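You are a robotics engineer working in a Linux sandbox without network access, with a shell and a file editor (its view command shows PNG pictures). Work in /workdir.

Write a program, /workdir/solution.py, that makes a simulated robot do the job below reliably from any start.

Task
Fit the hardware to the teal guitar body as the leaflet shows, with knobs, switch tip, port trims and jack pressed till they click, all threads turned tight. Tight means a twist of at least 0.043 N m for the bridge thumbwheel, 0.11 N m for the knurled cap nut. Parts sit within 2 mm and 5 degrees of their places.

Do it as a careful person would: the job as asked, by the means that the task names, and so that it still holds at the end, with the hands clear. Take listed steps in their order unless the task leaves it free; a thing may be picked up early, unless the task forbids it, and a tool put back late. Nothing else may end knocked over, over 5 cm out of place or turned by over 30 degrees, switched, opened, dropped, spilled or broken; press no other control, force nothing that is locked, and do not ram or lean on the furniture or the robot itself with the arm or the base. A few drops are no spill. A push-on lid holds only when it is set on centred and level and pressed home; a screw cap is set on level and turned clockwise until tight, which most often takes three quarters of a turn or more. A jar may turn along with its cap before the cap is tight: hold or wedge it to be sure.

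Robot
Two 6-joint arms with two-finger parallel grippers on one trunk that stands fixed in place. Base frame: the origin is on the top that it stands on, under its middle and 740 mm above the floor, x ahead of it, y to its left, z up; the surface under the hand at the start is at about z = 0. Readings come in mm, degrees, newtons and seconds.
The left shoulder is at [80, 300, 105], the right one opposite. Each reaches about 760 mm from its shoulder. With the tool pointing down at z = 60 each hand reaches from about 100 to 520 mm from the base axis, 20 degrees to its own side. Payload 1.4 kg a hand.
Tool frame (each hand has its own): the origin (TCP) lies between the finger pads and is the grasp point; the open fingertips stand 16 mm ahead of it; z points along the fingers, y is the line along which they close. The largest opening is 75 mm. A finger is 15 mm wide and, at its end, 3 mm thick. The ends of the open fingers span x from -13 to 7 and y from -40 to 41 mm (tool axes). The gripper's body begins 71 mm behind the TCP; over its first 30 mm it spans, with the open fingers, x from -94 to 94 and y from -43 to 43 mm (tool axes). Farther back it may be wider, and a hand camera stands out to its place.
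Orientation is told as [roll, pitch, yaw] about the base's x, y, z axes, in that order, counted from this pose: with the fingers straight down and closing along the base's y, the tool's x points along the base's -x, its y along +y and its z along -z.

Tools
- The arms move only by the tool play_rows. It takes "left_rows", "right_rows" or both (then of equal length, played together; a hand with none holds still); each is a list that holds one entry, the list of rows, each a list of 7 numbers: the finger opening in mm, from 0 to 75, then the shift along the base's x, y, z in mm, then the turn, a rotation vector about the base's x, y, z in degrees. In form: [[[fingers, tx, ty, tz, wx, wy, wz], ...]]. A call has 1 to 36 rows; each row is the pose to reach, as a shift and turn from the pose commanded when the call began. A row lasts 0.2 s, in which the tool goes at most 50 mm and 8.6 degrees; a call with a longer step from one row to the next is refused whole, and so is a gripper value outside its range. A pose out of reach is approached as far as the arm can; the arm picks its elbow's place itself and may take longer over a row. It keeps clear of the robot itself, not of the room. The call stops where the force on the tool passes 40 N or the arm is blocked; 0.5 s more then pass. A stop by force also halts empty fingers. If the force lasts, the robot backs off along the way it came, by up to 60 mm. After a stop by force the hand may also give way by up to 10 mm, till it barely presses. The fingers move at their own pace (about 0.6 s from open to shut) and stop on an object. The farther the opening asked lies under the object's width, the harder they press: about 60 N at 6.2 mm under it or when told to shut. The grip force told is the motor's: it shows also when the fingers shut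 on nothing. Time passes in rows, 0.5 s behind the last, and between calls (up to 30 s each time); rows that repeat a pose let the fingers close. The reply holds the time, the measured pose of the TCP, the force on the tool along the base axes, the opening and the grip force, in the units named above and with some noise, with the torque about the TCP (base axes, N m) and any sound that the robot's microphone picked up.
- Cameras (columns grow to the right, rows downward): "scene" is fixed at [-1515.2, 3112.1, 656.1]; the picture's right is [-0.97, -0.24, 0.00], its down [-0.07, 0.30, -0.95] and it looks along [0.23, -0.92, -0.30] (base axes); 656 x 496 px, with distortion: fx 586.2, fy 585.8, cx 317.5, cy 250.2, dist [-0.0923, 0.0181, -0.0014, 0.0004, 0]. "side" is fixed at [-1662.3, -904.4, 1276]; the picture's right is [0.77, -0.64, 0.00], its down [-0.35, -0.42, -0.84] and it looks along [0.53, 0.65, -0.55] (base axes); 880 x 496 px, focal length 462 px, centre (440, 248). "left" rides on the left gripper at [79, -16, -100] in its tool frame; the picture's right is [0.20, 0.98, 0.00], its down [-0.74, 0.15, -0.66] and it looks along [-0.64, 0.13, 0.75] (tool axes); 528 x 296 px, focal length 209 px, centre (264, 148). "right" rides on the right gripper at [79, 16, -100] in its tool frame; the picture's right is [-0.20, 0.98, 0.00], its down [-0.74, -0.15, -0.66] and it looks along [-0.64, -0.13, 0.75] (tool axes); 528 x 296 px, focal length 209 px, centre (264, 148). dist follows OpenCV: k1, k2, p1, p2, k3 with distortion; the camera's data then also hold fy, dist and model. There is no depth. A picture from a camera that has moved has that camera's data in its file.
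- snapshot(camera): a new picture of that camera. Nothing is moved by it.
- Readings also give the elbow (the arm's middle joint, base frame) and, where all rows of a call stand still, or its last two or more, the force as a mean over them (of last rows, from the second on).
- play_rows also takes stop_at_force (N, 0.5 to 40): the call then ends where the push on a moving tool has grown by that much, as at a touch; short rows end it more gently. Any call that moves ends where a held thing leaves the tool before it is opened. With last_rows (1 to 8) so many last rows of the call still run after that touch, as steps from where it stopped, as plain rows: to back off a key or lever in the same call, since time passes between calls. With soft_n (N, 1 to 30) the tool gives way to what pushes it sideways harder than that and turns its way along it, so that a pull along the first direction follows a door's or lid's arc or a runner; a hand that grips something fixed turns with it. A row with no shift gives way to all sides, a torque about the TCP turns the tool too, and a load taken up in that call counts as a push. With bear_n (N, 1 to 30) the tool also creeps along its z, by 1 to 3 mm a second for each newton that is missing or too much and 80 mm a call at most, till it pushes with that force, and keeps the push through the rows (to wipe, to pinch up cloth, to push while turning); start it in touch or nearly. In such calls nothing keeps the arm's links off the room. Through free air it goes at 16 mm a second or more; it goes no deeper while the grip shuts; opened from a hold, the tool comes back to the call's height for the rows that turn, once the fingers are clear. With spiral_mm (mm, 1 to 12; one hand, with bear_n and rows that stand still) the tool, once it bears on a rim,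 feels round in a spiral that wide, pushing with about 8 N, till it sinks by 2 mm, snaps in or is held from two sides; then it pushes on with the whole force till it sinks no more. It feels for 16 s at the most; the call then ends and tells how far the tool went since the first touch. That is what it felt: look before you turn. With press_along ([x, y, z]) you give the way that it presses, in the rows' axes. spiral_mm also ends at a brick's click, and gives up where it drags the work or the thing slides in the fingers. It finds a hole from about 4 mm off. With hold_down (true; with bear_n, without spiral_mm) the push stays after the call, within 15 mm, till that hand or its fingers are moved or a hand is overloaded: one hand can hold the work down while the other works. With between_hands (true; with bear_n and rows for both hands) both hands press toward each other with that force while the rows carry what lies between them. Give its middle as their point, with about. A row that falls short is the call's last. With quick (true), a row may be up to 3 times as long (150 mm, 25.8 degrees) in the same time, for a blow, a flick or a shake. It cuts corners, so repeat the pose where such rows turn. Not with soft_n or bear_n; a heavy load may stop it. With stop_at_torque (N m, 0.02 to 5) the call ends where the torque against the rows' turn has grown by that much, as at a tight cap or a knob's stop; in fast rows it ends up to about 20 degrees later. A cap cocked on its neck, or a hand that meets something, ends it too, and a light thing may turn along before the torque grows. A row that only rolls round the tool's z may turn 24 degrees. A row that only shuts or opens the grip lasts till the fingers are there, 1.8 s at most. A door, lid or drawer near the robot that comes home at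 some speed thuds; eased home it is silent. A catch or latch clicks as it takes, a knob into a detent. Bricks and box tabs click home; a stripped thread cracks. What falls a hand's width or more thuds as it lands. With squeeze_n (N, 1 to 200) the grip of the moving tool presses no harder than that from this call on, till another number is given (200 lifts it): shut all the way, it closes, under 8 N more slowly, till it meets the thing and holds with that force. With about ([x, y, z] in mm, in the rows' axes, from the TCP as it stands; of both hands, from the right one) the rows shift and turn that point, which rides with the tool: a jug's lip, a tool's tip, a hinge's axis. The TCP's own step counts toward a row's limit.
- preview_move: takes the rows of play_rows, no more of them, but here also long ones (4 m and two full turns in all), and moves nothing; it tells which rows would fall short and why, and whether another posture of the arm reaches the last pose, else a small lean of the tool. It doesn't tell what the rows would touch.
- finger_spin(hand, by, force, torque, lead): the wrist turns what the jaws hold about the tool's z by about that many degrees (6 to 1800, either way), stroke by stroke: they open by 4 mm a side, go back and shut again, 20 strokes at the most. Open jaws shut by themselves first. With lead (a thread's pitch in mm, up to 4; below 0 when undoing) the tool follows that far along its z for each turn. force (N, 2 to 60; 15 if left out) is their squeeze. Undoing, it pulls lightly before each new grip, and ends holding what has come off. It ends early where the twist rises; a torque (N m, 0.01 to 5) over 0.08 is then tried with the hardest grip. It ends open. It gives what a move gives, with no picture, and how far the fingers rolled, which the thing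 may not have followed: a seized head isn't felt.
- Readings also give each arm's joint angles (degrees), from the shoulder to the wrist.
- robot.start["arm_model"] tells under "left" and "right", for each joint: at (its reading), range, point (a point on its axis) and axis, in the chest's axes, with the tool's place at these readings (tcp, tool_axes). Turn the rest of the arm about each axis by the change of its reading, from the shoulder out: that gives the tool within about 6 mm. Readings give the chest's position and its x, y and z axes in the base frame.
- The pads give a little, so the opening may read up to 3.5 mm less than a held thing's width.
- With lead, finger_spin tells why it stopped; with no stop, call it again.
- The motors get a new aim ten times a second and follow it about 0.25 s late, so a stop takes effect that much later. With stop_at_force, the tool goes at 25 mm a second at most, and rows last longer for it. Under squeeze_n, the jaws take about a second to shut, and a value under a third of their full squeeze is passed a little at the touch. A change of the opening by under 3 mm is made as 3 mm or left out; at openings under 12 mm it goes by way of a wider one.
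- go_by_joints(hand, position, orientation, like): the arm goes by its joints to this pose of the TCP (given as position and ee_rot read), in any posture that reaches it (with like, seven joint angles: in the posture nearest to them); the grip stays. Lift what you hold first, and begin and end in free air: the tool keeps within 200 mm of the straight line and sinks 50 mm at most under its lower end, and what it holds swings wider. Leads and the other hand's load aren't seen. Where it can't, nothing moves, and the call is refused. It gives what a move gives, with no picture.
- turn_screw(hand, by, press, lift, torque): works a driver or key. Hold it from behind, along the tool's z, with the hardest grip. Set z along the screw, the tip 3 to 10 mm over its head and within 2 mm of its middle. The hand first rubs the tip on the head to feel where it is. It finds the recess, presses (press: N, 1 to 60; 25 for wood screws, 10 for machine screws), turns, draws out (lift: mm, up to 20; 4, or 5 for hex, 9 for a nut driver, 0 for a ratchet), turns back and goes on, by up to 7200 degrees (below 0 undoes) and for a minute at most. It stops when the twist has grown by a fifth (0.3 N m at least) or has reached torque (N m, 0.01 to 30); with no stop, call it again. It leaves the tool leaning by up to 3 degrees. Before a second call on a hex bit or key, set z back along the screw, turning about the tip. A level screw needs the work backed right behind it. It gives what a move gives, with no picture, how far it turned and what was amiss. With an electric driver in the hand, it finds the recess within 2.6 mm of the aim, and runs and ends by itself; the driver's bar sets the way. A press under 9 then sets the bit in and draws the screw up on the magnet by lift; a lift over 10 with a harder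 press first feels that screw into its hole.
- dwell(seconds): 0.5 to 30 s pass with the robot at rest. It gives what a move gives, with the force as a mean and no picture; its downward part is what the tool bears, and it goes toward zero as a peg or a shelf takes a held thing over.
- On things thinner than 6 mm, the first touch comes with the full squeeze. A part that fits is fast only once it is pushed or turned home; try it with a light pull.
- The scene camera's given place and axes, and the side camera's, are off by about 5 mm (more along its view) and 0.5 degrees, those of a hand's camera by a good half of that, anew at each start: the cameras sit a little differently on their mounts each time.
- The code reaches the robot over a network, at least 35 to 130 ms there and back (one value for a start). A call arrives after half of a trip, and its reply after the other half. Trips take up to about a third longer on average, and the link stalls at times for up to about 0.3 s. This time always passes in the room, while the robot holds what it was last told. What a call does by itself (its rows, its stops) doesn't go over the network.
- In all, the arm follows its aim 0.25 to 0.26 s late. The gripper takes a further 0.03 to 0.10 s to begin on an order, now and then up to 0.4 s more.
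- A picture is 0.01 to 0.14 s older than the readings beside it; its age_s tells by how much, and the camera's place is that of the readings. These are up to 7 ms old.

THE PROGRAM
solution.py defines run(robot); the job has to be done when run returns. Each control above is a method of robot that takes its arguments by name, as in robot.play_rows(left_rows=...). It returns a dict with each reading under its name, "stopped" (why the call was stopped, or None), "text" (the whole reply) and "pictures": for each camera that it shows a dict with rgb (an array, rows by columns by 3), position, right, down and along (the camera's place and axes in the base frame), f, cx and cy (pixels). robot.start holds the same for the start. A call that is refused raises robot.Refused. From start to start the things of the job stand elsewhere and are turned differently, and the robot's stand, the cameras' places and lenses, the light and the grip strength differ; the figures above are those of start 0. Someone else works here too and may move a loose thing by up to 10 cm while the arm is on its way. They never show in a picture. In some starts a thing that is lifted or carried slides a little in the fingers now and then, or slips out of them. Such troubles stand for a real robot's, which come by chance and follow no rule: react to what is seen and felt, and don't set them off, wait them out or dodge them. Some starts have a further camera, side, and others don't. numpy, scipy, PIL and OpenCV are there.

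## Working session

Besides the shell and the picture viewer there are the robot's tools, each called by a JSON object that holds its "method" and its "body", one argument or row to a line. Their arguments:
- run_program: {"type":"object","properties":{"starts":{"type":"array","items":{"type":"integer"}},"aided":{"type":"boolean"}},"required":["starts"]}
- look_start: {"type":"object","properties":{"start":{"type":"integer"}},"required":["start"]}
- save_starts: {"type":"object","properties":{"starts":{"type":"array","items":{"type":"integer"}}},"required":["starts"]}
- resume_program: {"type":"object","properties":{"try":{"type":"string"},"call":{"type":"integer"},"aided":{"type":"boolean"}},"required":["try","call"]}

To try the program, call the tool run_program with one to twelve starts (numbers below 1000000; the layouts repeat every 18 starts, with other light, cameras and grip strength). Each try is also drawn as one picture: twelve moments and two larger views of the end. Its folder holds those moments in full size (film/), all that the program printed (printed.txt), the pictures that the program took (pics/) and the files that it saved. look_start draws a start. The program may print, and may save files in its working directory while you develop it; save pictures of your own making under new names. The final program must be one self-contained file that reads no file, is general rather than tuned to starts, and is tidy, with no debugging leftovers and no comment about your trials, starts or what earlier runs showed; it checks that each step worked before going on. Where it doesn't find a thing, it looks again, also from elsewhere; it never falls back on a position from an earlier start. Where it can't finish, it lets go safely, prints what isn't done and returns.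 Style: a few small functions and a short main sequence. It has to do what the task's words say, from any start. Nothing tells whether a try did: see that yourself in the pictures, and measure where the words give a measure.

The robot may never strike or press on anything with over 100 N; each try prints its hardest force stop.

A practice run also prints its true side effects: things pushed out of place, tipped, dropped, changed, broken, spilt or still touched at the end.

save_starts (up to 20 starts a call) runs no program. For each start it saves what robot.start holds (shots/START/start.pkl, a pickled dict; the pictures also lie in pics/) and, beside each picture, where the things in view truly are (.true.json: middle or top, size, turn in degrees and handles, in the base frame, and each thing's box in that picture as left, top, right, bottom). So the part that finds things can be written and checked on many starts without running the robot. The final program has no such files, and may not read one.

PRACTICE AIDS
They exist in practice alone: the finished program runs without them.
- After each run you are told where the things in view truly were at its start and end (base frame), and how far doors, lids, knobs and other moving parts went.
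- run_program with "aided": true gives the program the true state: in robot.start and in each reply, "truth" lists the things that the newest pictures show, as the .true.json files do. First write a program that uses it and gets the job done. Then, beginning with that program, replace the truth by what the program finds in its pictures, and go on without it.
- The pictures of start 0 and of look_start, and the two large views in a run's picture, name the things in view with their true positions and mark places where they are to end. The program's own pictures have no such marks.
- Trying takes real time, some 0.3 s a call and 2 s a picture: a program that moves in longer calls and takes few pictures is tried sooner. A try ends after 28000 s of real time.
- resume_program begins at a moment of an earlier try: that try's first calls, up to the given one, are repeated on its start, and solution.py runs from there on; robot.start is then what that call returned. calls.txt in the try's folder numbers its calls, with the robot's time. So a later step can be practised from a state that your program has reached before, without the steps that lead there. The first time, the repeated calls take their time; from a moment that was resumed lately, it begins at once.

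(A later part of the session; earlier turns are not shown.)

```bash
cd /workdir && cat src/p7_cell.py src/p8a_plan.py src/p8b_skills.py src/p9_main.py
```

```text
# ------------------------------------------------------------------------------------ looking around

SURVEY_CELLS = raised_to(grid(np.arange(40, 720, 25), np.arange(-1000, 1001, 25)), 10)


def near(T, radius):
    return ramp(norm(SURVEY_CELLS[:, :2] - T[:2, 3]), radius + 25, radius - 25)


def outlooks(arm, count=900):
    """Tool poses from which to look around, how well each shows each cell of the bench, and how fresh it is."""
    random, tools, covers = np.random.default_rng(0), [], []
    view = View(arm.robot.start['pictures'][arm.name], arm.gauge.mount).behind([(hand_shape(12), np.eye(4))], 14)
    while len(tools) < count:
        swing, radius, z, turn, tilt, bank = random.uniform((-70, 200, 120, -100, -35, -25), (100, 520, 260, 100, 30, 25))
        base = arm.gauge.shoulder @ flat(yaw=swing * arm.side)
        tool = aimed((*carry(base, (radius, 0, 0))[:2], z), swing * arm.side + turn, tilt, bank)
        if room_in(solve_joints(inv(arm.gauge.shoulder) @ tool)) > 8:
            view.camera = tool @ arm.gauge.mount
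            rays = SURVEY_CELLS - view.camera[:3, 3]
            shown = view.shows(view.project(SURVEY_CELLS), 22) & (view.depth(SURVEY_CELLS) > 50)
            tools.append(tool)
            covers.append(shown * ramp(norm(rays), 540, 260) * ramp(-rays[:, 2] / norm(rays), 0.3, 0.6))
    return np.array(tools), np.array(covers, np.float32), np.ones(count)


class Cell:
    """Both arms and what they know of the bench. One arm works at a time, the other is parked."""

    def __init__(self, robot):
        self.arms = [Arm(robot, name) for name in SHOULDERS]
        self.scene = Scene([arm.gauge for arm in self.arms])
        self.outlooks = {arm: outlooks(arm) for arm in self.arms}
        self.unseen, self.parked = np.ones(len(SURVEY_CELLS)), set()

    @property
    def body(self):
        return self.scene.find(BODY)[0]

    def terrain(self, arm):
        """What an arm has to keep clear of, with the other one where it is parked."""
        return self.scene.terrain([solid for other in self.parked - {arm} for solid in other.outlines()])

    def park(self, arm):
        if arm not in self.parked:
            arm.follow(arm.path_to(self.terrain(arm), np.array([100 * arm.side, 0, 90, 70, 0, 0])))
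            self.parked.add(arm)

    def travel(self, arm, joints):
        for other in self.arms:
            if other is not arm:
                self.park(other)
        self.parked.discard(arm)
        arm.follow(arm.path_to(self.terrain(arm), joints))

    def look(self, arm):
        """Takes a picture and learns all that it shows; gives the view and the places seen."""
        arm.correction = np.eye(4)
        view = arm.view()
        around = view.behind([(arm.load.kind.shape, arm.part)], 5) if arm.load else view
        seen = self.scene.recognise(arm, around)
        self.scene.discover(arm, around, seen)
        view.camera = arm.camera
        note('look', arm.name, arm.joints, arm.gauge.camera_doubt(arm.joints), len(seen))  # dev
        dump(self, arm, view)  # dev
        return view, seen

    def look_out(self, arm, worth, least=0):
        """Looks from an outlook that is near and worth much, and more than least; gives the view."""
        tools, covers, fresh = self.outlooks[arm]
        joints, worth = arm.gauge.joints_for(tools), worth * fresh
        order = np.argsort(-worth * np.sqrt(arm.gauge.camera_doubt(joints)[1]) / (200 + norm(joints - arm.joints)))[:200]
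        clear = np.minimum(*arm.clearances(self.terrain(arm), joints[order], 75, Terrain.WIDE))
        for best in order[(clear > 55) & (room_in(joints[order]) > 3) & (worth[order] > least)][:5]:
            fresh[best] *= 0.2
            try:
                arm.opening = arm.opening if arm.load else 75 if len(arm.gauge.finger_sightings) < 4 else 12
                self.travel(arm, joints[best])
            except Trouble:
                continue
            view, _ = self.look(arm)
            self.unseen *= 1 - 0.95 * covers[best]
            return view
        return None

    def look_at(self, arm, wanted, least=0):
        return self.look_out(arm, self.outlooks[arm][1] @ wanted, least)

    def find_body(self):
        teal = np.zeros(len(SURVEY_CELLS))
        for arm in [self.arms[k // 3 % 2] for k in range(18)]:
            view = self.look_at(arm, (self.unseen + 0.1) * (SURVEY_CELLS[:, 0] > 150) + 20 * teal)
            if self.scene.find(BODY):
                return arm
            if view:
                pixels = view.project(SURVEY_CELLS)
                teal = np.where(view.shows(pixels), view.at(view.teal(), pixels), teal)
        raise Trouble('the guitar body was not found')

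    def sweep(self, arm, wanted, least, done=lambda: False):
        """Looks over those of the wanted cells that were not seen lately."""
        for _ in range(14):
            if done() or not self.look_at(arm, self.unseen * wanted, least):
                break

    def study_islands(self, done):
        """Looks at each unexplained patch so that all of it is in the picture."""
        tried = np.zeros((0, 2))
        while not done() and len(tried) < 16:
            choices = []
            for island in self.scene.islands():
                tries = (norm(tried - island.mean(0)) < 50).sum()
                wanted = norm(SURVEY_CELLS[:, None, :2] - island).min(1) < 20
                for arm in self.arms if tries < 3 and wanted.any() else []:
                    worth = self.outlooks[arm][1][:, wanted].min(1)
                    urge = worth.max() * min(len(island), 12) * 0.3 ** tries * (1 if arm in self.parked else 2)
                    choices.append((urge, arm, worth, island.mean(0)))
            if not choices:
                break
            _, arm, worth, middle = max(choices, key=lambda choice: choice[0])
            note('island', middle, worth.max())  # dev
            tried = np.vstack([tried, middle])
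            self.look_out(arm, worth ** 2)

    def survey(self):
        """Finds the body, gauges each arm by it, and looks the bench over."""
        first = self.find_body()
        self.unseen[:] = 1
        for arm in sorted(self.arms, key=lambda arm: arm is not first):
            for _ in range(10):
                if sum(sighting[0] is self.body.place for sighting in arm.gauge.sightings) < 5:
                    self.look_at(arm, near(self.body.pose, 130))
            self.sweep(arm, near(self.body.pose, 680) * (0.2 + 0.8 * (SURVEY_CELLS[:, 1] * arm.side > 0)), 5)
        self.study_islands(lambda: not any(map(self.scene.lacking, STOCK)))


# ------------------------------------------------------------------------------------ planning

TILTS = (0, 7, 14, 21, 28, 34, 39, 43, 47, -10, -20, -28, -35, -41)
NO_WAY = 1e6


@dataclass(eq=False)
class Seat:
    """Where a part goes on its host. It meets the host at entry mm above that, and is let go at release."""
    kind: Kind
    host: Kind
    offset: np.ndarray
    entry: float
    release: float = 0
    finish: str = None


def turned(T, turns):
    return np.array([T @ flat(yaw=yaw) for yaw in np.arange(turns) * 360 / turns])


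def holds_of(rest):
    """The ways to hold a resting part: its poses in the tool's frame, its widths there, and their costs."""
    rows = [(inv(aimed(grip.point, grip.heading, tilt) @ flat(-np.clip(tilt / 4, -4, 4.5), 0, -FINGERTIP)) @ rest.pose,
             grip.width, grip.cost) for grip in rest.grips for tilt in TILTS]
    return map(np.array, zip(*rows))


def costs_of(arm, terrain, parts, holds, gaps):
    """How hard it is for an arm to have a part at each of these poses in each of these holds."""
    tools = parts[:, None] @ inv(holds)
    lean = 180 - tilt_of(tools)
    costs = np.full(lean.shape, NO_WAY)
    for gap in set(gaps):
        index = np.nonzero((gaps == gap) & (lean < 62) & (abs(tools[..., 2, 1]) < 0.2))
        joints = arm.gauge.joints_for(tools[index])
        room = room_in(joints)
        index, joints, room = tuple(np.array(index)[:, room > 1]), joints[room > 1], room[room > 1]
        if len(joints):
            fingers, palm = arm.clearances(terrain, joints, gap, loaded=False)
            snug = arm.clearances(terrain, joints, gap + 6, loaded=False)[0] < -1.5
            costs[index] = (0.3 * lean[index] + 0.02 * lean[index] ** 2 + 60 * ramp(room, 18, 0) ** 2 + 30 * snug
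                            + 40 * ramp(palm, 25, 0) + NO_WAY * ((fingers < -1.5) | (palm < 3)))
    return costs


def opened(width, by):
    return np.minimum(width + by, 75)


def free_spots(terrain, radius):
    """Places on the bench with room for a part of this radius and for the fingers."""
    spots = raised_to(grid(np.arange(60, 500, 36), np.arange(-720, 721, 36)), 0)
    around = raised_to(grid(*[np.linspace(-1, 1, 7)] * 2), 0)
    around = around[norm(around) < 1.1] * (radius + 14)
    return spots[terrain.clearance(spots[:, None] + around, Terrain.WIDE) > -0.5]


@dataclass
class Plan:
    """A move of a part by an arm, from the pose source to the pose target."""
    cost: float
    arm: Arm
    thing: Thing
    source: np.ndarray
    load: Load
    target: np.ndarray
    direct: bool


def plan_move(cell, thing, goal):
    """The easiest move that takes a part to its goal, or else to a spot from where that is easier."""
    kind, rest = thing.kind, thing.rest
    holds, widths, extras = holds_of(rest)
    sources, goals = turned(thing.pose @ inv(rest.pose), rest.turns) @ rest.pose, turned(goal, kind.turns)
    terrains = {arm: cell.terrain(arm) for arm in cell.arms}
    picks = {arm: costs_of(arm, terrains[arm], sources, holds, opened(widths, 13)) + extras for arm in cell.arms}
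    puts = {arm: costs_of(arm, terrains[arm], goals, holds, opened(widths, 9)) * 1.5 for arm in cell.arms}

    def best(arm, targets, costs, direct):
        total = costs + picks[arm].min(0)
        target, hold = np.unravel_index(total.argmin(), total.shape)
        source = sources[picks[arm][:, hold].argmin()]
        return Plan(total.min(), arm, thing, inv(thing.pose) @ source, Load(kind, holds[hold], widths[hold]),
                    targets[target], direct)

    plans = [best(arm, goals, puts[arm], True) for arm in cell.arms]
    if min(plan.cost for plan in plans) > 110:
        spots = free_spots(terrains[cell.arms[0]], kind.radius)
        spots = spots[np.random.default_rng(0).permutation(len(spots))[:110]]
        stops = np.concatenate([turned(flat(*spot), ROUND) @ rest.pose for spot in spots])
        costs = {arm: costs_of(arm, terrains[arm], stops, holds, opened(widths, 13)) for arm in cell.arms}
        onward = np.min([(costs[arm] + extras + puts[arm].min(0)).min(1) for arm in cell.arms], 0)
        onward = np.tile(onward.reshape(len(spots), rest.turns, -1).min(1), rest.turns).reshape(-1, 1)
        plans += [best(arm, stops, costs[arm] + onward + 60, False) for arm in cell.arms]
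    return min(plans, key=lambda plan: plan.cost)


# ------------------------------------------------------------------------------------ handling

SQUEEZE = 60
DOWNWARD = [0, 0, -1]


def see_load(arm, view):
    """Learns from a picture how the part sits in the fingers."""
    model = [(arm.load.kind.shape, arm.part)]
    frame = arm.tool @ flat(z=10)
    loose = fit(view, model, frame, (3, 0.4, 3, 0.7, 6, 0.7), (6, 4, 3, 2, 1.5))
    match = fit(view, model, frame, (1.5, 0.4, 0.3, 0.5, 0.5, 0.5), (3, 2, 1.5, 1.5))
    note('load', match.support, match.count, twist(inv(frame) @ match.move @ frame), 'loose', loose.support, twist(inv(frame) @ loose.move @ frame))  # dev
    match = loose if loose.support > match.support + 0.08 else match
    if match.support > 0.3:
        arm.load.hold = inv(arm.tool) @ match.move @ arm.part


def focus(cell, arm, place, frame):
    """Looks closely at a place; from then on the arm's poses count from what the picture shows there."""
    view = arm.view()
    own = cell.scene.without(view, place)
    if arm.load:
        see_load(arm, view)
        own = own.behind([(arm.load.kind.shape, arm.part)])
    spread = (3, 3, 2, 0.3, 0.3, 0.5) if place is cell.body.place else (3, 3, 0.4, 0.12, 0.12, 1)
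    match = fit(own, model_of(cell.scene.group(place)), flat(*frame[:3, 3]), spread, (5, 3, 2, 1.5))
    note('focus', match.support, match.count, step_to(frame, match.move @ frame))  # dev
    if match.support > 0.3:
        arm.correction = inv(match.move) @ arm.correction
    view.camera = arm.camera
    dump(cell, arm, view)  # dev
    return view


def bear(arm, force, rows, **options):
    return arm.play([np.zeros(6)] * rows, bear_n=force, press_along=DOWNWARD, **options)


def circle(arm, first, last):
    """Bears down lightly while going once round, from one radius to another."""
    angles = np.linspace(0, 2 * np.pi, 11)
    points = np.linspace(first, last, 11)[:, None] * np.c_[np.cos(angles), np.sin(angles)]
    arm.play([(*point, 0, 0, 0, 0) for point in points[1:] - points[0]], bear_n=2.5, press_along=DOWNWARD)


def lift(arm, height):
    joints = arm.above(arm.joints, height)
    arm.check(arm.reach(arm.correction @ arm.gauge.frames(joints)[-1, 0]))


def pick(cell, plan):
    arm, thing, load = plan.arm, plan.thing, plan.load

    def grasp(height=0):
        tool = thing.pose @ plan.source @ inv(load.hold)
        return arm.gauge.frames(arm.above(arm.gauge.joints_for(tool), height))[-1, 0] if height else tool

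    arm.opening, planned = opened(load.width, 13), thing.pose
    cell.travel(arm, arm.gauge.joints_for(grasp(55))[0])
    _, seen = cell.look(arm)
    if thing.place not in seen or norm(step_to(planned, thing.pose)[:3]) > 8:
        raise Trouble(f'the {thing.kind.name} is not where it was')
    top = carry(thing.pose, thing.kind.points)[:, 2].max() + 4 - carry(grasp(), finger_points(0))[:, 2].min()
    arm.check(arm.reach(grasp(top)))
    focus(cell, arm, thing.place, thing.pose)
    arm.settle(grasp(top), 1.5)
    arm.check(arm.reach(grasp(), 4, stop_at_force=22))
    note('at grasp', step_to(arm.tool, grasp()))  # dev
    arm.settle(grasp(), 1, 2)
    arm.grip(0, squeeze_n=SQUEEZE)
    note('gripped', arm.gap, load.width, arm.force)  # dev
    hold = inv(arm.tool) @ thing.pose @ plan.source
    hold[1, 3] = load.hold[1, 3]
    arm.load = Load(load.kind, hold, load.width)
    cell.scene.things.remove(thing)
    view = arm.view()  # dev
    see_load(arm, view)  # dev
    dump(cell, arm, view)  # dev
    lift(arm, 45)
    if arm.gap < load.width - 4:
        arm.load = None
        raise Trouble(f'the {thing.kind.name} is not in the hand')


def release(arm):
    load, arm.load = arm.load, None
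    arm.grip(opened(load.width, 9), squeeze_n=200)


def put_down(cell, plan):
    arm, rest = plan.arm, plan.thing.rest
    tool = plan.target @ inv(arm.load.hold)
    cell.travel(arm, arm.above(arm.gauge.joints_for(tool), 40))
    view, _ = cell.look(arm)
    see_load(arm, view)
    arm.check(arm.reach(flat(z=3) @ plan.target @ inv(arm.load.hold)))
    bear(arm, 2, 10)
    level = arm.part @ inv(rest.pose)
    note('put down', level[:3, 3], tilt_of(level), arm.force)  # dev
    release(arm)
    cell.scene.things += things_at(rest, flat(*level[:2, 3], 0, yaw_of(level)))
    lift(arm, 50)


def insert(cell, arm, seat, host, offset):
    def tool(height):
        return flat(z=height) @ host.pose @ offset @ inv(arm.load.hold)

    def where():
        return step_to(host.pose @ offset, arm.part)

    cell.travel(arm, arm.above(arm.gauge.joints_for(tool(seat.entry)), 25))
    view, _ = cell.look(arm)
    see_load(arm, view)
    arm.check(arm.reach(tool(seat.entry + 4)))
    for attempt in range(3):
        focus(cell, arm, host.place, host.pose @ offset)
        arm.settle(tool(seat.entry + 1.5), 0.6, 3)
        note('above', where(), arm.force)  # dev
        for radii in ((0, 0.5), (0.5, 1), (1, 1.5), (1.5, 2), (2, 2.5)):
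            circle(arm, *radii)
            note('circle', radii, where(), arm.force)  # dev
            if where()[2] < seat.entry - 1.8:
                break
        for _ in range(4):
            before = where()[2]
            bear(arm, 4, 8, soft_n=2)
            note('bear', where(), arm.force)  # dev
            if where()[2] > before - 0.7:
                break
        focus(cell, arm, host.place, host.pose @ offset)
        note('seen', where(), arm.force)  # dev
        if where()[2] < seat.entry - 1.8 and norm(where()[3:5]) < 4:
            break
        arm.check(arm.reach(tool(seat.entry + 6)))
    if seat.finish == 'press' and not seat.release:
        bear(arm, 15, 5)
        note('pressed', where(), arm.force)  # dev
        bear(arm, 28, 5)
        note('pressed', where(), arm.force)  # dev
        focus(cell, arm, host.place, host.pose @ offset)
        note('pressed seen', where(), arm.force)  # dev
        arm.play([(0, 0, 7, 0, 0, 0)])
    if seat.finish == 'screw':
        arm.take(arm.robot.finger_spin(hand=arm.name, by=720, force=10, torque=0.06 if seat.kind is WHEEL else 0.15, lead=1))
        note('spun', where(), arm.force)  # dev
        focus(cell, arm, host.place, host.pose @ offset)
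    part = arm.part
    release(arm)
    lift(arm, 30)
    if seat.finish == 'press' and seat.release:
        top = (host.pose @ offset)[:3, 3] + (0, 0, seat.kind.height + seat.release + 3)
        arm.opening = max(2 * seat.kind.radius - 10, 0) * (seat.kind is not JACK)
        tool = pose(top - carry(arm.tool, (np.clip((180 - tilt_of(arm.tool)) / 3, 0, 6) * np.sign(-arm.tool[2, 0]), 0, FINGERTIP))) @ arm.tool
        arm.check(arm.reach(tool))
        arm.settle(tool, 0.8, 2)
        for force in (5, 15, 28):
            bear(arm, force, 8)
            note('pressed', (inv(cell.body.pose) @ arm.tool @ flat(z=FINGERTIP))[:3, 3], arm.force)  # dev
        lift(arm, 40)
        part = host.pose @ offset
    return part


def mount(cell, arm, seat, host, part):
    """Finds a part that was let go, and adds it to the body."""
    view = arm.view()
    level = BODY_TOP - part[2, 3]
    shape = sunk(seat.kind.shape, level) if level > 0 else seat.kind.shape
    part = flat(*part[:3, 3], yaw_of(part))
    match = fit(view, model_of(cell.scene.group(host.place)), part, (3, 3, 2, 0.3, 0.3, 0.5), (5, 3, 2, 1.5))
    arm.correction = inv(match.move) @ arm.correction
    view.camera = arm.camera
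    match = fit(view, [(shape, part)], part, (1, 1, 0.7, 1, 1, 1), (4, 3, 2, 1.5))
    note('mounted', match.support, match.count, step_to(host.pose @ seat.offset, match.move @ part), (inv(cell.body.pose) @ match.move @ part)[:3, 3])  # dev
    thing = Thing(seat.kind, host.place, inv(host.place.pose) @ match.move @ part, None, shape)
    cell.scene.things.append(thing)
    dump(cell, arm, view)  # dev
    return thing


def fit_part(cell, seat):
    host = cell.scene.find(seat.host)[0]
    for _ in range(4):
        things = [thing for thing in cell.scene.find(seat.kind) if thing.rest]
        if not things:
            raise Trouble(f'no {seat.kind.name} was found')
        goal = flat(z=seat.release) @ host.pose @ seat.offset
        plan = min((plan_move(cell, thing, goal) for thing in things), key=lambda plan: plan.cost)
        note('PLAN', seat.kind.name, plan.arm.name, plan.cost, plan.direct, 180 - tilt_of(plan.target @ inv(plan.load.hold)))  # dev
        if plan.cost >= NO_WAY:
            raise Trouble(f'the {seat.kind.name} is out of reach')
        offset = flat(z=-seat.release) @ inv(host.pose) @ plan.target
        try:
            pick(cell, plan)
        except Trouble as trouble:
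            note('TROUBLE', trouble)  # dev
            continue
        if plan.direct:
            return mount(cell, plan.arm, seat, host, insert(cell, plan.arm, seat, host, offset))
        put_down(cell, plan)


SEATS = [
    Seat(BLACK, BODY, flat(*CAVITIES[0], -10, 90), 10), Seat(SILVER, BODY, flat(*CAVITIES[1], -10, 90), 10),
    Seat(RING, BLACK, flat(z=10), 12.3), Seat(RING, SILVER, flat(z=10), 12.3),
    Seat(TAILPIECE, BODY, flat(0, STUDS[0][1], 3.3, 90), 16.7),
    *[Seat(NUT, BODY, flat(*at, 11.8), 8.2, 0, 'screw') for at in STUDS],
    *[Seat(WHEEL, BODY, flat(*at, 2.2), 17.8, 0, 'screw') for at in POSTS],
    Seat(BRIDGE, BODY, flat(0, POSTS[0][1], 8.2, 90), 11.8),
    Seat(PANEL, BODY, flat(*SLOT, -19), 19),
    Seat(TIP, PANEL, flat(*LEVER, 28), 9, 0, 'press'),
    *[Seat(KNOB, PANEL, flat(*at, 23), 12, 0, 'press') for at in SHAFTS],
    Seat(JACK, BODY, flat(*JACK_HOLE, -21.2), 21.2, 6, 'press'),
    Seat(LARGE_TRIM, BODY, flat(*LARGE_PORT, -12), 12, 3.5, 'press'),
    *[Seat(SMALL_TRIM, BODY, flat(*at, -12), 12, 3.5, 'press') for at in SMALL_PORTS]]


def run(robot):
    cell = Cell(robot)
    cell.survey()
    checkpoint(cell)  # dev
```

```bash
cd /workdir && cat build.py dev/wrap.py dev/env.py dev/x1.py dev/x3.py dev/lg.py dev/shapefit.py; ls runs
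```

```text
"""build.py final | dev [extra.py] [run:call]"""
import sys,glob,os
parts=sorted(glob.glob('/workdir/src/p*.py'))
src=''.join(open(f).read() for f in parts)
if sys.argv[1]=='final':
    src=''.join(l for l in src.splitlines(True) if not l.rstrip().endswith('# dev'))
else:
    res='RESUME_FILE, RESUME_CALL = None, 0\n'
    for a in sys.argv[2:]:
        if a.endswith('.py'): src+='\n\n'+open(a).read()
        else:
            r,c=a.split(':'); f=glob.glob(f'/workdir/runs/{r}*/ck{int(c):04d}.pkl')[0]
            import base64,zlib
            res='import base64, zlib\nRESUME_FILE, RESUME_CALL = zlib.decompress(base64.b85decode(%r)), %d\n'%(base64.b85encode(zlib.compress(open(f,'rb').read(),9)),int(c))
    src+='\n'+res+open('/workdir/dev/wrap.py').read()
compile(src,'solution.py','exec')
open('/workdir/solution.py','w').write(src); print(len(src.splitlines()),'lines',len(src),'bytes')


# ======== development wrapper
import pickle as _pk, time as _time, os as _os, traceback as _tb, zlib as _zl
_LOG, _TXT, _DUMPS, _T0 = [], [], [], _time.time()
_STATE = dict(base=0, resume=RESUME_FILE)


def _fmt(v):
    if isinstance(v, np.ndarray): return '[' + ' '.join(_fmt(x) for x in v) + ']'
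    if isinstance(v, (float, np.floating)): return '%.2f' % v if abs(v) < 10 else '%.1f' % v
    if isinstance(v, (tuple, list)): return '(' + ' '.join(_fmt(x) for x in v) + ')'
    return str(v)


def note(*a):
    _TXT.append('%d %s' % (_STATE['base'] + len(_LOG) - 1, ' '.join(map(_fmt, a))))


def dump(cell, arm, view, **more):
    things = [(t.kind.name, t.pose, t.rest is not None, None if t.shape is None else min(p.points[:, 2].min() for p in t.shape)) for t in cell.scene.things]
    _DUMPS.append(dict(call=_STATE['base'] + len(_LOG) - 1, arm=arm.name, camera=view.camera, tool=arm.tool, gap=arm.gap, things=things, joints=arm.joints,
                       load=arm.load and (arm.load.kind.name, arm.load.hold), **more))


class _Pick(_pk.Pickler):
    def persistent_id(self, o):
        if isinstance(o, _Robot) or o is _STATE.get('robot'): return ('robot',)
        if isinstance(o, Kind): return ('kind', o.name)
        if isinstance(o, Rest): return ('rest', RESTS.index(o))
        if isinstance(o, type) and o.__name__ in _OWN: return ('class', o.__name__)
        if isinstance(o, dict) and o is _STATE.get('outlooks'): return ('outlooks',)


class _Unpick(_pk.Unpickler):
    def persistent_load(self, p):
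        if p[0] == 'robot': return _STATE['robot']
        if p[0] == 'kind': return next(k for k in globals().values() if isinstance(k, Kind) and k.name == p[1])
        if p[0] == 'rest': return RESTS[p[1]]
        if p[0] == 'class': return globals()[p[1]]


_OWN = [k for k, v in list(globals().items()) if isinstance(v, type) and v.__module__ == Trouble.__module__]


def checkpoint(cell, name=''):
    n = _STATE['base'] + len(_LOG) - 1
    _STATE['outlooks'] = cell.outlooks
    note('CHECKPOINT', name, 'real %.0f' % (_time.time() - _T0), 'cpu %.0f' % _time.process_time())
    with open('ck%04d.pkl' % n, 'wb') as f: _Pick(f).dump(cell)


def restore(path, robot):
    _STATE['robot'] = robot
    import io
    cell = _Unpick(io.BytesIO(path) if isinstance(path, bytes) else open(path, 'rb')).load()
    if robot is not None:
        robot.start = dict(robot.start, pictures={n: dict(rgb=np.zeros((296, 528, 3), np.uint8), f=209, cx=264, cy=148) for n in SHOULDERS})
        cell.outlooks = {a: outlooks(a) for a in cell.arms}
    return cell


class _Robot:
    def __init__(self, robot):
        self._robot, self.start, self.Refused = robot, robot.start, robot.Refused
        self._keep('start', {}, robot.start)

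    def _keep(self, name, k, r):
        r = dict(r); r['pictures'] = {c: {a: b for a, b in p.items() if a != 'rgb'} for c, p in r.get('pictures', {}).items()}
        _LOG.append((name, k, r))
        extra = [l for l in r.get('text', '').split('\n') if name != 'start' and name != 'snapshot' and not l.startswith(('time', 'left_', 'right_', 'chest', 'head pan')) and 'joints allow' not in l]
        if extra: note('TEXT', name, ' | '.join(extra)[:400])

    def __getattr__(self, name):
        def call(**k):
            r = getattr(self._robot, name)(**k)
            self._keep(name, k, r)
            return r
        return call


_run = run


def run(robot):
    import builtins
    def _print(*a):
        note('PRINT', *a); builtins.print(*a)
    globals()['print'] = _print
    try:
        robot = _STATE['robot'] = _Robot(robot)
        if _STATE['resume']:
            _STATE['base'] = RESUME_CALL
            resumed(restore(_STATE['resume'], robot))
        else:
            (globals().get('trial') or _run)(robot)
    except BaseException:
        builtins.print(_tb.format_exc()[-700:]); note(_tb.format_exc())
    finally:
        note('END real %.0f cpu %.0f' % (_time.time() - _T0, _time.process_time()))
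        _pk.dump((_STATE['base'], _LOG, _DUMPS), open('log.pkl', 'wb'))
        open('log.txt', 'w').write('\n'.join(_TXT) + '\n')
"""offline environment: execs the sources with the dev wrapper"""
import sys,glob,pickle,os,time
sys.path.insert(0,'/workdir/dev')
for _f in sorted(glob.glob('/workdir/src/p*.py')): exec(compile(open(_f).read(),_f,'exec'))
RESUME_FILE,RESUME_CALL=None,0
exec(compile(open('/workdir/dev/wrap.py').read(),'/workdir/dev/wrap.py','exec'))
from util import mont
import builtins
np.set_printoptions(precision=2,suppress=True,linewidth=220)
KINDS={k.name:k for k in list(globals().values()) if isinstance(k,Kind)}
TXT=_TXT
def rundir(run): return sorted(glob.glob(f'/workdir/runs/{run}*' if '_' not in run else f'/workdir/runs/{run}'))[0]
class Run:
    def __init__(s,run):
        s.dir=rundir(run); s.base,s.log,s.dumps=pickle.load(open(s.dir+'/log.pkl','rb'))
    def reply(s,call): return s.log[call-s.base][2]
    def picture(s,call,cam=None):
        r=s.reply(call); cam=cam or list(r['pictures'])[0]; p=dict(r['pictures'][cam])
        if not hasattr(s,'files'):
            fs=sorted(glob.glob(f'{s.dir}/pics/*_left.png')+glob.glob(f'{s.dir}/pics/*_right.png'),key=lambda f:int(os.path.basename(f).split('_')[0]))
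            s.files=dict(zip([i+s.base for i,l in enumerate(s.log) if l[0]=='snapshot'][::-1],fs[::-1]))
        f=[s.files.get(call,f'{s.dir}/pics/000_{cam}.png')]
        p['rgb']=np.ascontiguousarray(cv2.imread(f[0])[:,:,::-1]); return p
    def dump(s,call): return [d for d in s.dumps if d['call']==call][-1]
    def view(s,d):
        v=View(s.picture(d['call']),d['camera']).behind([(hand_shape(d['gap']),d['tool'])],2); v.balance(np.array([4.75,0,0])); return v
    def model(s,d):
        m=[(KINDS[n].shape if lv is None else sunk(KINDS[n].shape,lv),T) for n,T,_,lv in sorted(d['things'],key=lambda t:t[0]=='guitar body' or -t[1][2,3]-KINDS[t[0]].height)]
        return ([(KINDS[d['load'][0]].shape,d['tool']@d['load'][1])] if d['load'] else [])+m
    def cell(s,call=None):
        f=sorted(glob.glob(s.dir+'/ck*.pkl'))[-1] if call is None else f'{s.dir}/ck{call:04d}.pkl'
        return restore(f,None)
class Fake:
    """ideal kinematic robot; pictures from a given run's start"""
    class Refused(Exception): pass
    def __init__(s,start): s.start=start; s.r=dict(start)
    def play_rows(s,**k):
        for h in SHOULDERS:
            if h+'_rows' in k:
                T0=read_pose(s.r,h); last=T0; assert len(k[h+'_rows'][0])<=36
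                for row in k[h+'_rows'][0]:
                    T=stepped(T0,np.array(row[1:])); d=step_to(last,T); last=T
                    assert norm(d[:3])<50 and norm(d[3:])<8.6,d
                s.r=dict(s.r); s.r[h+'_position']=T[:3,3]; s.r[h+'_ee_rot']=Rotation.from_matrix((T@inv(DOWN))[:3,:3]).as_euler('xyz',degrees=True); s.r[h+'_finger_gap']=row[0]
        s.r['stopped']=None; return s.r
    def snapshot(s,camera): return s.start
class Replay:
    class Refused(Exception): pass
    def __init__(s,R,at=None):
        s.R=R; s.i=R.base if at is None else at
        s.start=dict(R.reply(s.i)); s.start['pictures']={c:R.picture(s.i,c) for c in s.start['pictures'] if c in SHOULDERS}
        _STATE['base']=s.i; _LOG[:]=[None]
    def __getattr__(s,name):
        def call(**k):
            s.i+=1; _LOG.append(None)
            if s.i-s.R.base>=len(s.R.log): raise EOFError
            n,kk,r=s.R.log[s.i-s.R.base]; assert n==name,(s.i,n,name)
            r=dict(r); r['pictures']={c:s.R.picture(s.i,c) for c in r['pictures']}; return r
        return call
def overlay(view,model,centre=None,half=40,size=300,scale=1,gamma=1):
    im=(255*(np.clip(view.rgb,0,255)/255)**gamma).astype(np.uint8)
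    if centre is None: x0,y0,x1,y1=0,0,im.shape[1],im.shape[0]
    else:
        c=view.project(np.array(centre,float)); hp=max(int(half*view.f/max(view.depth(centre),30)),6); scale=size/(2*hp)
        x0,y0=int(c[0])-hp,int(c[1])-hp;x1,y1=x0+2*hp,y0+2*hp
    M=np.array([[scale,0,-(x0-0.5)*scale-0.5],[0,scale,-(y0-0.5)*scale-0.5]])
    out=cv2.warpAffine(im,M,(int(round((x1-x0)*scale)),int(round((y1-y0)*scale))),flags=cv2.INTER_CUBIC)
    if model:
        P,px,N,t=view.edges(model,spacing=max(5/scale,0.8))
        for (u,v),tt in zip(px,t): cv2.circle(out,(int((u-x0)*scale*8-4),int((v-y0)*scale*8-4)),5,[(255,0,255),(255,0,0),(0,255,0),(0,128,255),(255,255,0),(0,255,255)][tt],-1,cv2.LINE_AA,3)
    return out
SHORT={'open black pickup':'black pickup','covered silver pickup':'silver pickup','pickup ring':'pickup ring','gold bridge':'bridge','silver tailpiece':'tailpiece','control panel':'control panel','black knob':'knob','bridge thumbwheel':'thumbwheel','knurled cap nut':'cap nut','amber switch tip':'switch tip','jack socket':'jack','large port trim':'large port trim','small port trim':'small port trim','teal guitar body':'guitar body','peg board':'peg board'}
def truth_of(R,upto=10**9):
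    out=[]
    for i,(n,k,r) in enumerate(R.log[:upto]):
        for t in r.get('truth') or []:
            if t['name'] in SHORT and 'centre' in t and not any(u['k']==SHORT[t['name']] and norm(np.subtract(u['centre'],t['centre']))<6 for u in out): out.append(dict(t,k=SHORT[t['name']]))
    return out
def reprocess(R,upto=10**9,each=None):
    rp=Replay(R); cell=Cell(rp); TXT.clear()
    for i,(n,k,r) in enumerate(R.log[:upto]):
        if n=='play_rows':
            for a in cell.arms:
                if a.name+'_rows' in k:
                    T0=a.reading
                    for row in k[a.name+'_rows'][0][:-2]: a.went_by(solve_joints(inv(a.gauge.shoulder)@stepped(T0,np.array(row[1:]))))
                    a.take(r)
        if n=='snapshot':
            a=[a for a in cell.arms if a.name==k['camera']][0]; rp.i=i-1; _LOG[:]=[None]*i
            v,seen=cell.look(a)
            if each: each(i,cell,a,v)
    return cell
def compare(cell,truth):
    P=[];Q=[];out=[]
    def mid(t): return carry(t.pose,(8,-10.5,0) if t.kind is BODY else (0,0,t.kind.height/2))[:2]
    for t in cell.scene.things:
        c=[u for u in truth if u['k']==t.kind.name and norm(mid(t)-u['centre'][:2])<45]
        if c: u=min(c,key=lambda u:norm(mid(t)-u['centre'][:2])); P.append(mid(t));Q.append(u['centre'][:2]);out.append(u)
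        else: print('   FALSE',t.kind.name,mid(t))
    print('   missing',[(u['k'],u['centre'][:2]) for u in truth if not any(u is o for o in out)])
    P,Q=np.array(P),np.array(Q); A=cv2.estimateAffinePartial2D(P,Q,method=cv2.LMEDS)[0]; s=np.hypot(A[0,0],A[0,1]); e=norm(P@A[:,:2].T+A[:,2]-Q)
    print('   found',len(P),'of',len(truth),'shift',(Q-P).mean(0),'scale %.4f yaw %.2f'%(s,np.degrees(np.arctan2(A[1,0],A[0,0]))),'err med %.1f max %.1f'%(np.median(e),e.max()),out[e.argmax()]['k'])
__all__=[k for k in globals() if not k.startswith("__")]
def trial(robot):
    cell = Cell(robot)
    cell.survey()
    checkpoint(cell, 'survey')
    resumed(cell, SEATS)


def resumed(cell, seats=None):
    for seat in seats:
        try:
            fit_part(cell, seat)
        except Trouble as t:
            print(t)
        checkpoint(cell, seat.kind.name)
def resumed(cell):
    arm = cell.arms[1]; rng = np.random.default_rng(1); rec = []
    cell.scene.things = [t for t in cell.scene.things if t.rest or t.kind in (BODY, BLACK, SILVER)]
    for p, (at, heading, tilt) in enumerate((((70, -40), 0, 0), ((-75, -60), 70, 0), ((100, -70), 0, 25))):
        home = aimed(carry(cell.body.pose, (*at, 0)), heading, tilt) @ flat(-min(tilt / 4, 6), 0, -16)
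        arm.opening = 0
        cell.travel(arm, arm.gauge.joints_for(flat(z=40) @ home)[0]); cell.look(arm)
        arm.reach(flat(z=3) @ home); arm.settle(flat(z=3) @ home, 1)
        cmd = arm.reading; last = np.zeros(6)
        offs = [np.zeros(6)] + [np.array([0, 0, -z, 0, 0, 0.]) for z in (1.5, 3, 4.5, 6, 7.5)]
        offs += [np.r_[rng.normal(size=2) * 1.5, -7.5, rng.normal(size=3) * 0.7] for _ in range(14)]
        offs += [np.array([0, 0, -z, 0, 0, 0.]) for z in (7.5, 9, 10.5, 7, 4, 2, 0)]
        for k, off in enumerate(offs):
            new = stepped(home * 0 + cmd, off); step = step_to(stepped(cmd, last), new); last = off
            r = arm.play([step / 2, step, step, step])
            seen = None
            if k < 6 or k > 19:
                view = arm.view(); m = fit(view, model_of([cell.body]), flat(*home[:3, 3]), (3, 3, 2, 0.5, 0.5, 0.5), (5, 3, 2, 1.5, 1.5)); seen = inv(m.move) @ arm.tool
            rec.append(dict(p=p, off=off, cmd=new, reading=arm.reading, tool=arm.tool, seen=seen, home=home, force=arm.force, moment=r['right_moment'], stopped=r['stopped']))
        lift(arm, 40)
    _pk.dump(rec, open('rec.pkl', 'wb'))
import sys,glob,re
d=sorted(glob.glob(f'/workdir/runs/{sys.argv[1]}'))[0]; a=int(sys.argv[2]) if len(sys.argv)>2 else -1; b=int(sys.argv[3]) if len(sys.argv)>3 else 10**9
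skip=sys.argv[4].split(',') if len(sys.argv)>4 else ['cand','sight','fingers','look','unmatched']
for l in open(d+'/log.txt'):
    l=re.sub(r'(\| )?head pan, tilt: \[.*?\]( \|)?|; the commanded pose.*','',l); w=l.split()
    if w[1:]==['TEXT','play_rows']: continue
    if w and w[0].isdigit():
        if not a<=int(w[0])<=b or (len(w)>1 and w[1] in skip): continue
    print(l.rstrip()[:260])
from lab import *
def shapefit(make,params,items,rounds=(3,2,2,1.5,1.5,1.5),cam_sd=(0.5,0.1),free=None,show=True,bias_sd=0.1):
    """params: name->(value, sd). items: list of dict(view, group) ; group: dict(T, sd(6))"""
    names=list(params); p0=np.array([params[k][0] for k in names],float); sd=np.array([params[k][1] for k in names],float); p=p0.copy()
    groups=[]; 
    for it in items:
        if not any(it['group'] is g for g in groups): groups.append(it['group']); it['group']['x']=np.zeros(6); it['group']['T0']=it['group']['T']
        it.setdefault('cam0',it['view'].camera); it.setdefault('c',np.zeros(6))
    n=len(p); N=n+6*len(groups)+1; bias=0
    for reach in rounds:
        mk=lambda v:make(type('P',(),dict(zip(names,v))))
        shape=mk(p); D=[[(b.points-a.points)/0.01 for a,b in zip(shape,mk(p+0.01*e))] for e in np.eye(n)]
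        D=[np.array([d[k] for d in D]) for k in range(len(shape))]
        coded=[Piece(s.points,None if s.tone is None else 100+k,s.solid) for k,s in enumerate(shape)]
        obs=[]
        for it in items:
            v=it['view'];g=it['group'];T=g['T']
            P,px,Nn,code=v.edges([(coded,T)],1.2)
            if len(P)<4: obs.append(None); continue
            k=code-100; tones=np.array([shape[j].tone for j in k])
            off,clear=v.nearest_edges(px,Nn,tones,reach)
            loc=carry(inv(v.camera),P); pull=(np.c_[Nn,-(Nn*loc[:,:2]).sum(1)/loc[:,2]]*v.f/loc[:,2:])@v.camera[:3,:3].T
            J=np.zeros((len(P),N)); Pl=carry(inv(T),P); pl=pull@T[:3,:3]
            for j in set(k):
                m=k==j; near=norm(Pl[m][:,None]-shape[j].points[None]).argmin(1)
                J[m,:n]=np.einsum('pnk,nk->np',D[j][:,near],pl[m])
            gi=n+6*[g is h for h in groups].index(True)
            J[:,gi:gi+6]=np.c_[pl,np.radians(np.cross(Pl,pl))]; J[:,-1]=1
            Jc=-np.c_[pull,np.radians(np.cross(P-v.camera[:3,3],pull))]
            obs.append((J,Jc,off-bias,clear,k))
        pri=np.r_[sd,np.concatenate([g['sd'] for g in groups]),bias_sd]**-2.0; x=np.r_[p-p0,np.concatenate([g['x'] for g in groups]),bias]
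        pc=np.repeat(cam_sd,3)**-2.0; d=np.zeros(N); dc=[np.zeros(6) for _ in items]
        for width in (reach/2,reach/3,reach/4,reach/4):
            H=np.diag(pri);b=-pri*x;st=[]
            for it,o,c in zip(items,obs,dc):
                if o is None: st.append(None); continue
                J,Jc,off,clear,k=o; w=6*clear/(1+((off-J@d-Jc@c)/width)**2)**2
                A=np.linalg.inv(Jc.T@(Jc*w[:,None])+np.diag(pc));B=Jc.T@(J*w[:,None]);gc=Jc.T@(w*off)-pc*it['c']
                H=H+J.T@(J*w[:,None])-B.T@A@B; b=b+J.T@(w*off)-B.T@A@gc; st.append((A,B,gc))
            d=np.linalg.solve(H,b); dc=[np.zeros(6) if s is None else s[0]@(s[2]-s[1]@d) for s in st]
        p+=d[:n];bias+=d[-1]
        for j,g in enumerate(groups): g['x']+=d[n+6*j:n+6*j+6]; g['T']=g['T0']@pose(g['x'][:3],g['x'][3:])
        for it,c in zip(items,dc): it['c']=it['c']+c; it['view'].camera=stepped(it['cam0'],it['c'])
    if show:
        cov=np.sqrt(np.diag(np.linalg.inv(H)))
        print(' '.join(f'{k}={v:.2f}'+(f'(±{c:.1f})' if c>0.15 else '') for k,v,c in zip(names,p,cov)),'bias %.2f'%bias)
        R=np.concatenate([o[2]-o[0]@d-o[1]@c for o,c in zip(obs,dc) if o]);C=np.concatenate([o[3] for o in obs if o]);K=np.concatenate([o[4] for o in obs if o])
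        print(' support/mad per piece:',' '.join(f'{j}:{np.mean(C[K==j]*(abs(R[K==j])<0.8)):.2f}/{np.median(abs(R[K==j])):.2f}' for j in sorted(set(K))))
    return dict(zip(names,p)),mk(p)
002_start1
003_start0
004_start13
005_start13
005_start2
005_start6
006_start2
006_start9
007_start2
007_start20
008_start2
009_start13
009_start2
009_start7
010_start0
010_start4
010_start9
011_start0
012_start0
013_start0
013_start3
013_start9
014_start3
```

```bash
cd /workdir && ls runs/013_start3 runs/013_start3/film | head -70; python3 dev/lg.py 013_start3 188 330 cand,sight,fingers,look,unmatched,circle,load | cut -c1-200 | head -120
```

```text
runs/013_start3:
calls.txt
ck0079.pkl
ck0101.pkl
ck0124.pkl
ck0168.pkl
ck0188.pkl
ck0222.pkl
ck0244.pkl
ck0278.pkl
ck0326.pkl
ck0375.pkl
ck0416.pkl
ck0446.pkl
ck0474.pkl
ck0504.pkl
ck0532.pkl
ck0560.pkl
ck0619.pkl
ck0676.pkl
ck0707.pkl
ck0764.pkl
film
film.png
log.pkl
log.txt
pics
printed.txt
solution.py

runs/013_start3/film:
00_0s.png
01_38s.png
02_79s.png
03_119s.png
04_181s.png
05_253s.png
06_407s.png
07_693s.png
08_902s.png
09_1056s.png
10_1235s.png
11_1376s.png
188 mounted 0.13 315 [1.18 -0.91 4.00 0.75 0.12 179.8] [1.20 99.1 7.30]
188 CHECKPOINT tailpiece real 271 cpu 23
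188 PLAN cap nut right 22.9 True 14.0
192 focus 0.64 743 [1.39 -0.83 1.04 -0.02 -0.00 0.19]
194 at grasp [-0.08 0.13 0.54 0.20 0.09 -0.02]
195 gripped 14.6 16 [-0.60 0.20 0.10]
201 focus 0.22 1413 [-0.54 -0.98 -0.59 0.45 -0.11 0.58]
202 above [-0.46 -0.12 9.38 -0.18 0.21 -0.16] [-1.20 0.30 0.40]
208 bear [0.13 0.43 7.14 -0.13 0.52 -0.30] [-1.00 0.40 4.50]
209 focus 0.20 1404 [-0.44 -0.66 -0.79 0.56 0.16 0.49]
209 seen [0.24 0.45 7.12 -0.15 0.48 -0.30] [-1.00 0.40 4.50]
211 focus 0.21 1402 [0.66 -1.32 -0.74 0.67 0.08 0.19]
214 above [-0.77 -0.53 10.2 -0.02 -0.05 0.10] [1.90 0.80 -0.30]
216 bear [-0.88 -0.10 5.13 0.18 0.01 0.09] [2.10 1.20 8.20]
217 focus 0.20 1394 [-0.37 -1.41 -0.87 0.54 -0.13 0.47]
217 seen [-1.16 -0.24 5.01 0.15 -0.03 0.10] [2.10 1.20 8.20]
218 TEXT finger_spin  fingers rolled: 63.0 | strokes: 4 | stopped: the arm has no room for the strokes
218 spun [1.42 3.20 5.82 24.9 0.57 -99.1] [2.20 1.20 0.90]
219 focus 0.41 665 [-1.34 0.56 0.40 -0.10 -0.15 0.14]
222 mounted 0.52 80 [0.35 -1.13 3.44 0.11 -0.53 -101.0] [42.4 98.9 15.2]
222 CHECKPOINT cap nut real 344 cpu 24
222 PLAN cap nut right 37.8 True 21.0
226 focus 0.66 674 [0.77 -0.25 -0.09 -0.01 0.02 -0.01]
227 at grasp [0.18 -0.58 1.36 -0.10 0.01 -0.12]
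229 gripped 15.0 16 [1.10 -0.90 -0.50]
235 focus 0.41 1153 [-1.50 -0.06 0.49 0.58 0.47 0.59]
236 above [-0.27 -0.11 10.2 -0.24 -0.05 -0.24] [-0.50 0.00 0.90]
238 bear [0.30 -0.18 4.14 -0.15 0.05 -0.20] [-2.60 -1.10 5.70]
239 focus 0.40 1180 [-0.56 -0.18 -0.14 0.06 0.11 0.03]
239 seen [0.94 -0.04 4.28 -0.25 -0.13 -0.22] [-2.60 -1.10 5.70]
240 TEXT finger_spin  fingers rolled: 251.0 | strokes: 3
240 spun [-0.69 5.13 1.70 29.0 -2.31 -76.5] [1.00 0.30 0.20]
241 focus 0.33 932 [0.52 1.11 0.66 -0.02 -0.26 -0.29]
244 mounted 0.16 83 [-1.58 5.43 0.59 -0.23 -0.34 -74.8] [-43.6 105.4 12.4]
244 CHECKPOINT cap nut real 408 cpu 25
244 PLAN thumbwheel right 5.31 True 0.00
246 new pickup ring [262.4 -574.7] 56.1 0.74
248 focus 0.62 291 [-0.83 -0.29 -0.25 0.00 0.01 0.52]
249 at grasp [0.20 -0.93 0.50 -0.25 -0.32 0.07]
251 gripped 16.3 18 [-0.70 1.70 0.10]
257 focus 0.21 1023 [-0.34 0.64 -1.62 -0.40 -0.41 -0.37]
260 above [-0.29 0.25 18.9 0.03 -0.03 -0.18] [2.50 0.30 0.00]
262 bear [-0.20 0.89 0.13 0.14 0.03 -0.29] [-1.60 -0.70 5.20]
263 bear [-0.21 0.81 0.13 0.14 0.03 -0.29] [-0.80 0.50 5.60]
264 focus 0.27 1091 [0.13 -0.63 -1.43 0.87 0.29 0.83]
264 seen [0.67 1.57 -1.33 3.75 -3.72 -0.33] [-0.80 0.50 5.60]
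266 focus 0.08 1022 [-1.16 0.87 -0.63 0.12 -0.07 0.30]
268 TEXT play_rows right hand out of reach, approached as far as the arm can: row 1 (row 1: joint 4 at its end (1 is at the shoulder); short by 8.0 mm and 2.0 degrees)
269 TEXT play_rows right hand out of reach, approached as far as the arm can: row 1 (row 1: joint 4 at its end (1 is at the shoulder); short by 7.0 mm and 2.0 degrees)
269 above [3.06 3.29 15.7 0.95 -1.17 -0.31] [-6.50 -0.80 -19.0]
271 bear [2.00 3.22 1.67 0.82 -1.04 -0.22] [4.70 3.00 -11.8]
272 bear [1.87 3.02 1.34 0.76 -0.96 -0.30] [7.30 4.20 -7.40]
273 focus 0.32 1090 [1.36 1.37 0.36 0.27 0.28 0.61]
273 seen [0.17 1.36 1.03 0.52 -1.28 -0.91] [7.30 4.20 -7.40]
274 TEXT finger_spin  fingers rolled: 1.0 | strokes: 1 | stopped: the grip shut on nothing
274 spun [-14.6 -1.81 8.18 -8.81 -2.62 -45.4] [-2.70 0.20 0.30]
275 focus 0.24 1513 [1.28 0.33 -3.53 -0.81 -0.46 -0.40]
278 mounted 0.13 101 [-13.9 -1.05 8.26 -0.07 0.08 -0.51] [23.1 43.8 10.5]
278 CHECKPOINT thumbwheel real 468 cpu 27
278 PLAN thumbwheel right 14.0 True 0.00
282 focus 0.71 416 [0.43 0.27 -0.07 0.03 0.01 0.12]
283 at grasp [-0.70 0.29 0.82 -0.23 -0.01 -0.10]
284 gripped 16.3 18 [2.20 -3.00 0.60]
290 focus 0.28 1421 [2.26 0.94 1.11 0.46 0.15 0.11]
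291 above [0.10 0.36 19.4 -0.02 0.06 0.00] [0.10 -0.40 1.40]
297 bear [0.20 -0.58 17.3 -0.28 0.44 0.11] [-1.50 -0.30 4.10]
298 focus 0.26 1374 [2.12 -0.29 1.54 0.31 0.42 -0.05]
298 seen [0.24 -0.54 17.3 -0.33 0.49 0.11] [-1.50 -0.30 4.10]
300 focus 0.26 1384 [1.83 -0.17 1.71 0.52 0.27 0.04]
301 above [0.33 -0.31 20.0 -0.16 -0.16 -0.13] [-0.60 -0.40 -0.40]
307 bear [0.38 -1.00 17.2 -0.06 0.11 -0.34] [-1.30 -0.10 4.00]
308 focus 0.27 1378 [2.24 -0.30 1.37 0.36 0.38 -0.03]
308 seen [0.40 -1.00 17.1 -0.11 0.16 -0.34] [-1.30 -0.10 4.00]
310 focus 0.26 1381 [1.73 0.34 1.79 0.48 0.12 0.06]
313 above [-0.67 0.06 19.0 0.07 0.07 0.15] [-0.90 -0.20 -1.20]
319 bear [0.26 -0.49 17.3 -0.03 0.45 0.15] [0.40 -0.60 5.80]
320 focus 0.28 1365 [2.22 -0.32 1.68 0.37 0.47 0.07]
320 seen [0.23 -0.48 17.2 -0.05 0.46 0.15] [0.40 -0.60 5.80]
322 TEXT finger_spin  fingers rolled: 150.0 | strokes: 2 | stopped: the grip shut on nothing
322 spun [0.10 3.32 17.1 1.82 -0.53 -125.9] [2.30 0.50 1.90]
323 focus 0.26 1311 [1.00 -0.78 -0.73 -0.14 0.46 0.16]
326 mounted 0.17 100 [0.31 3.93 16.9 0.07 0.10 -66.0] [-36.7 48.9 19.1]
326 CHECKPOINT thumbwheel real 592 cpu 29
326 PLAN bridge right 30.0 True 0.00
330 focus 0.94 176 [-0.01 -0.03 0.14 -0.01 -0.03 -0.37]
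```

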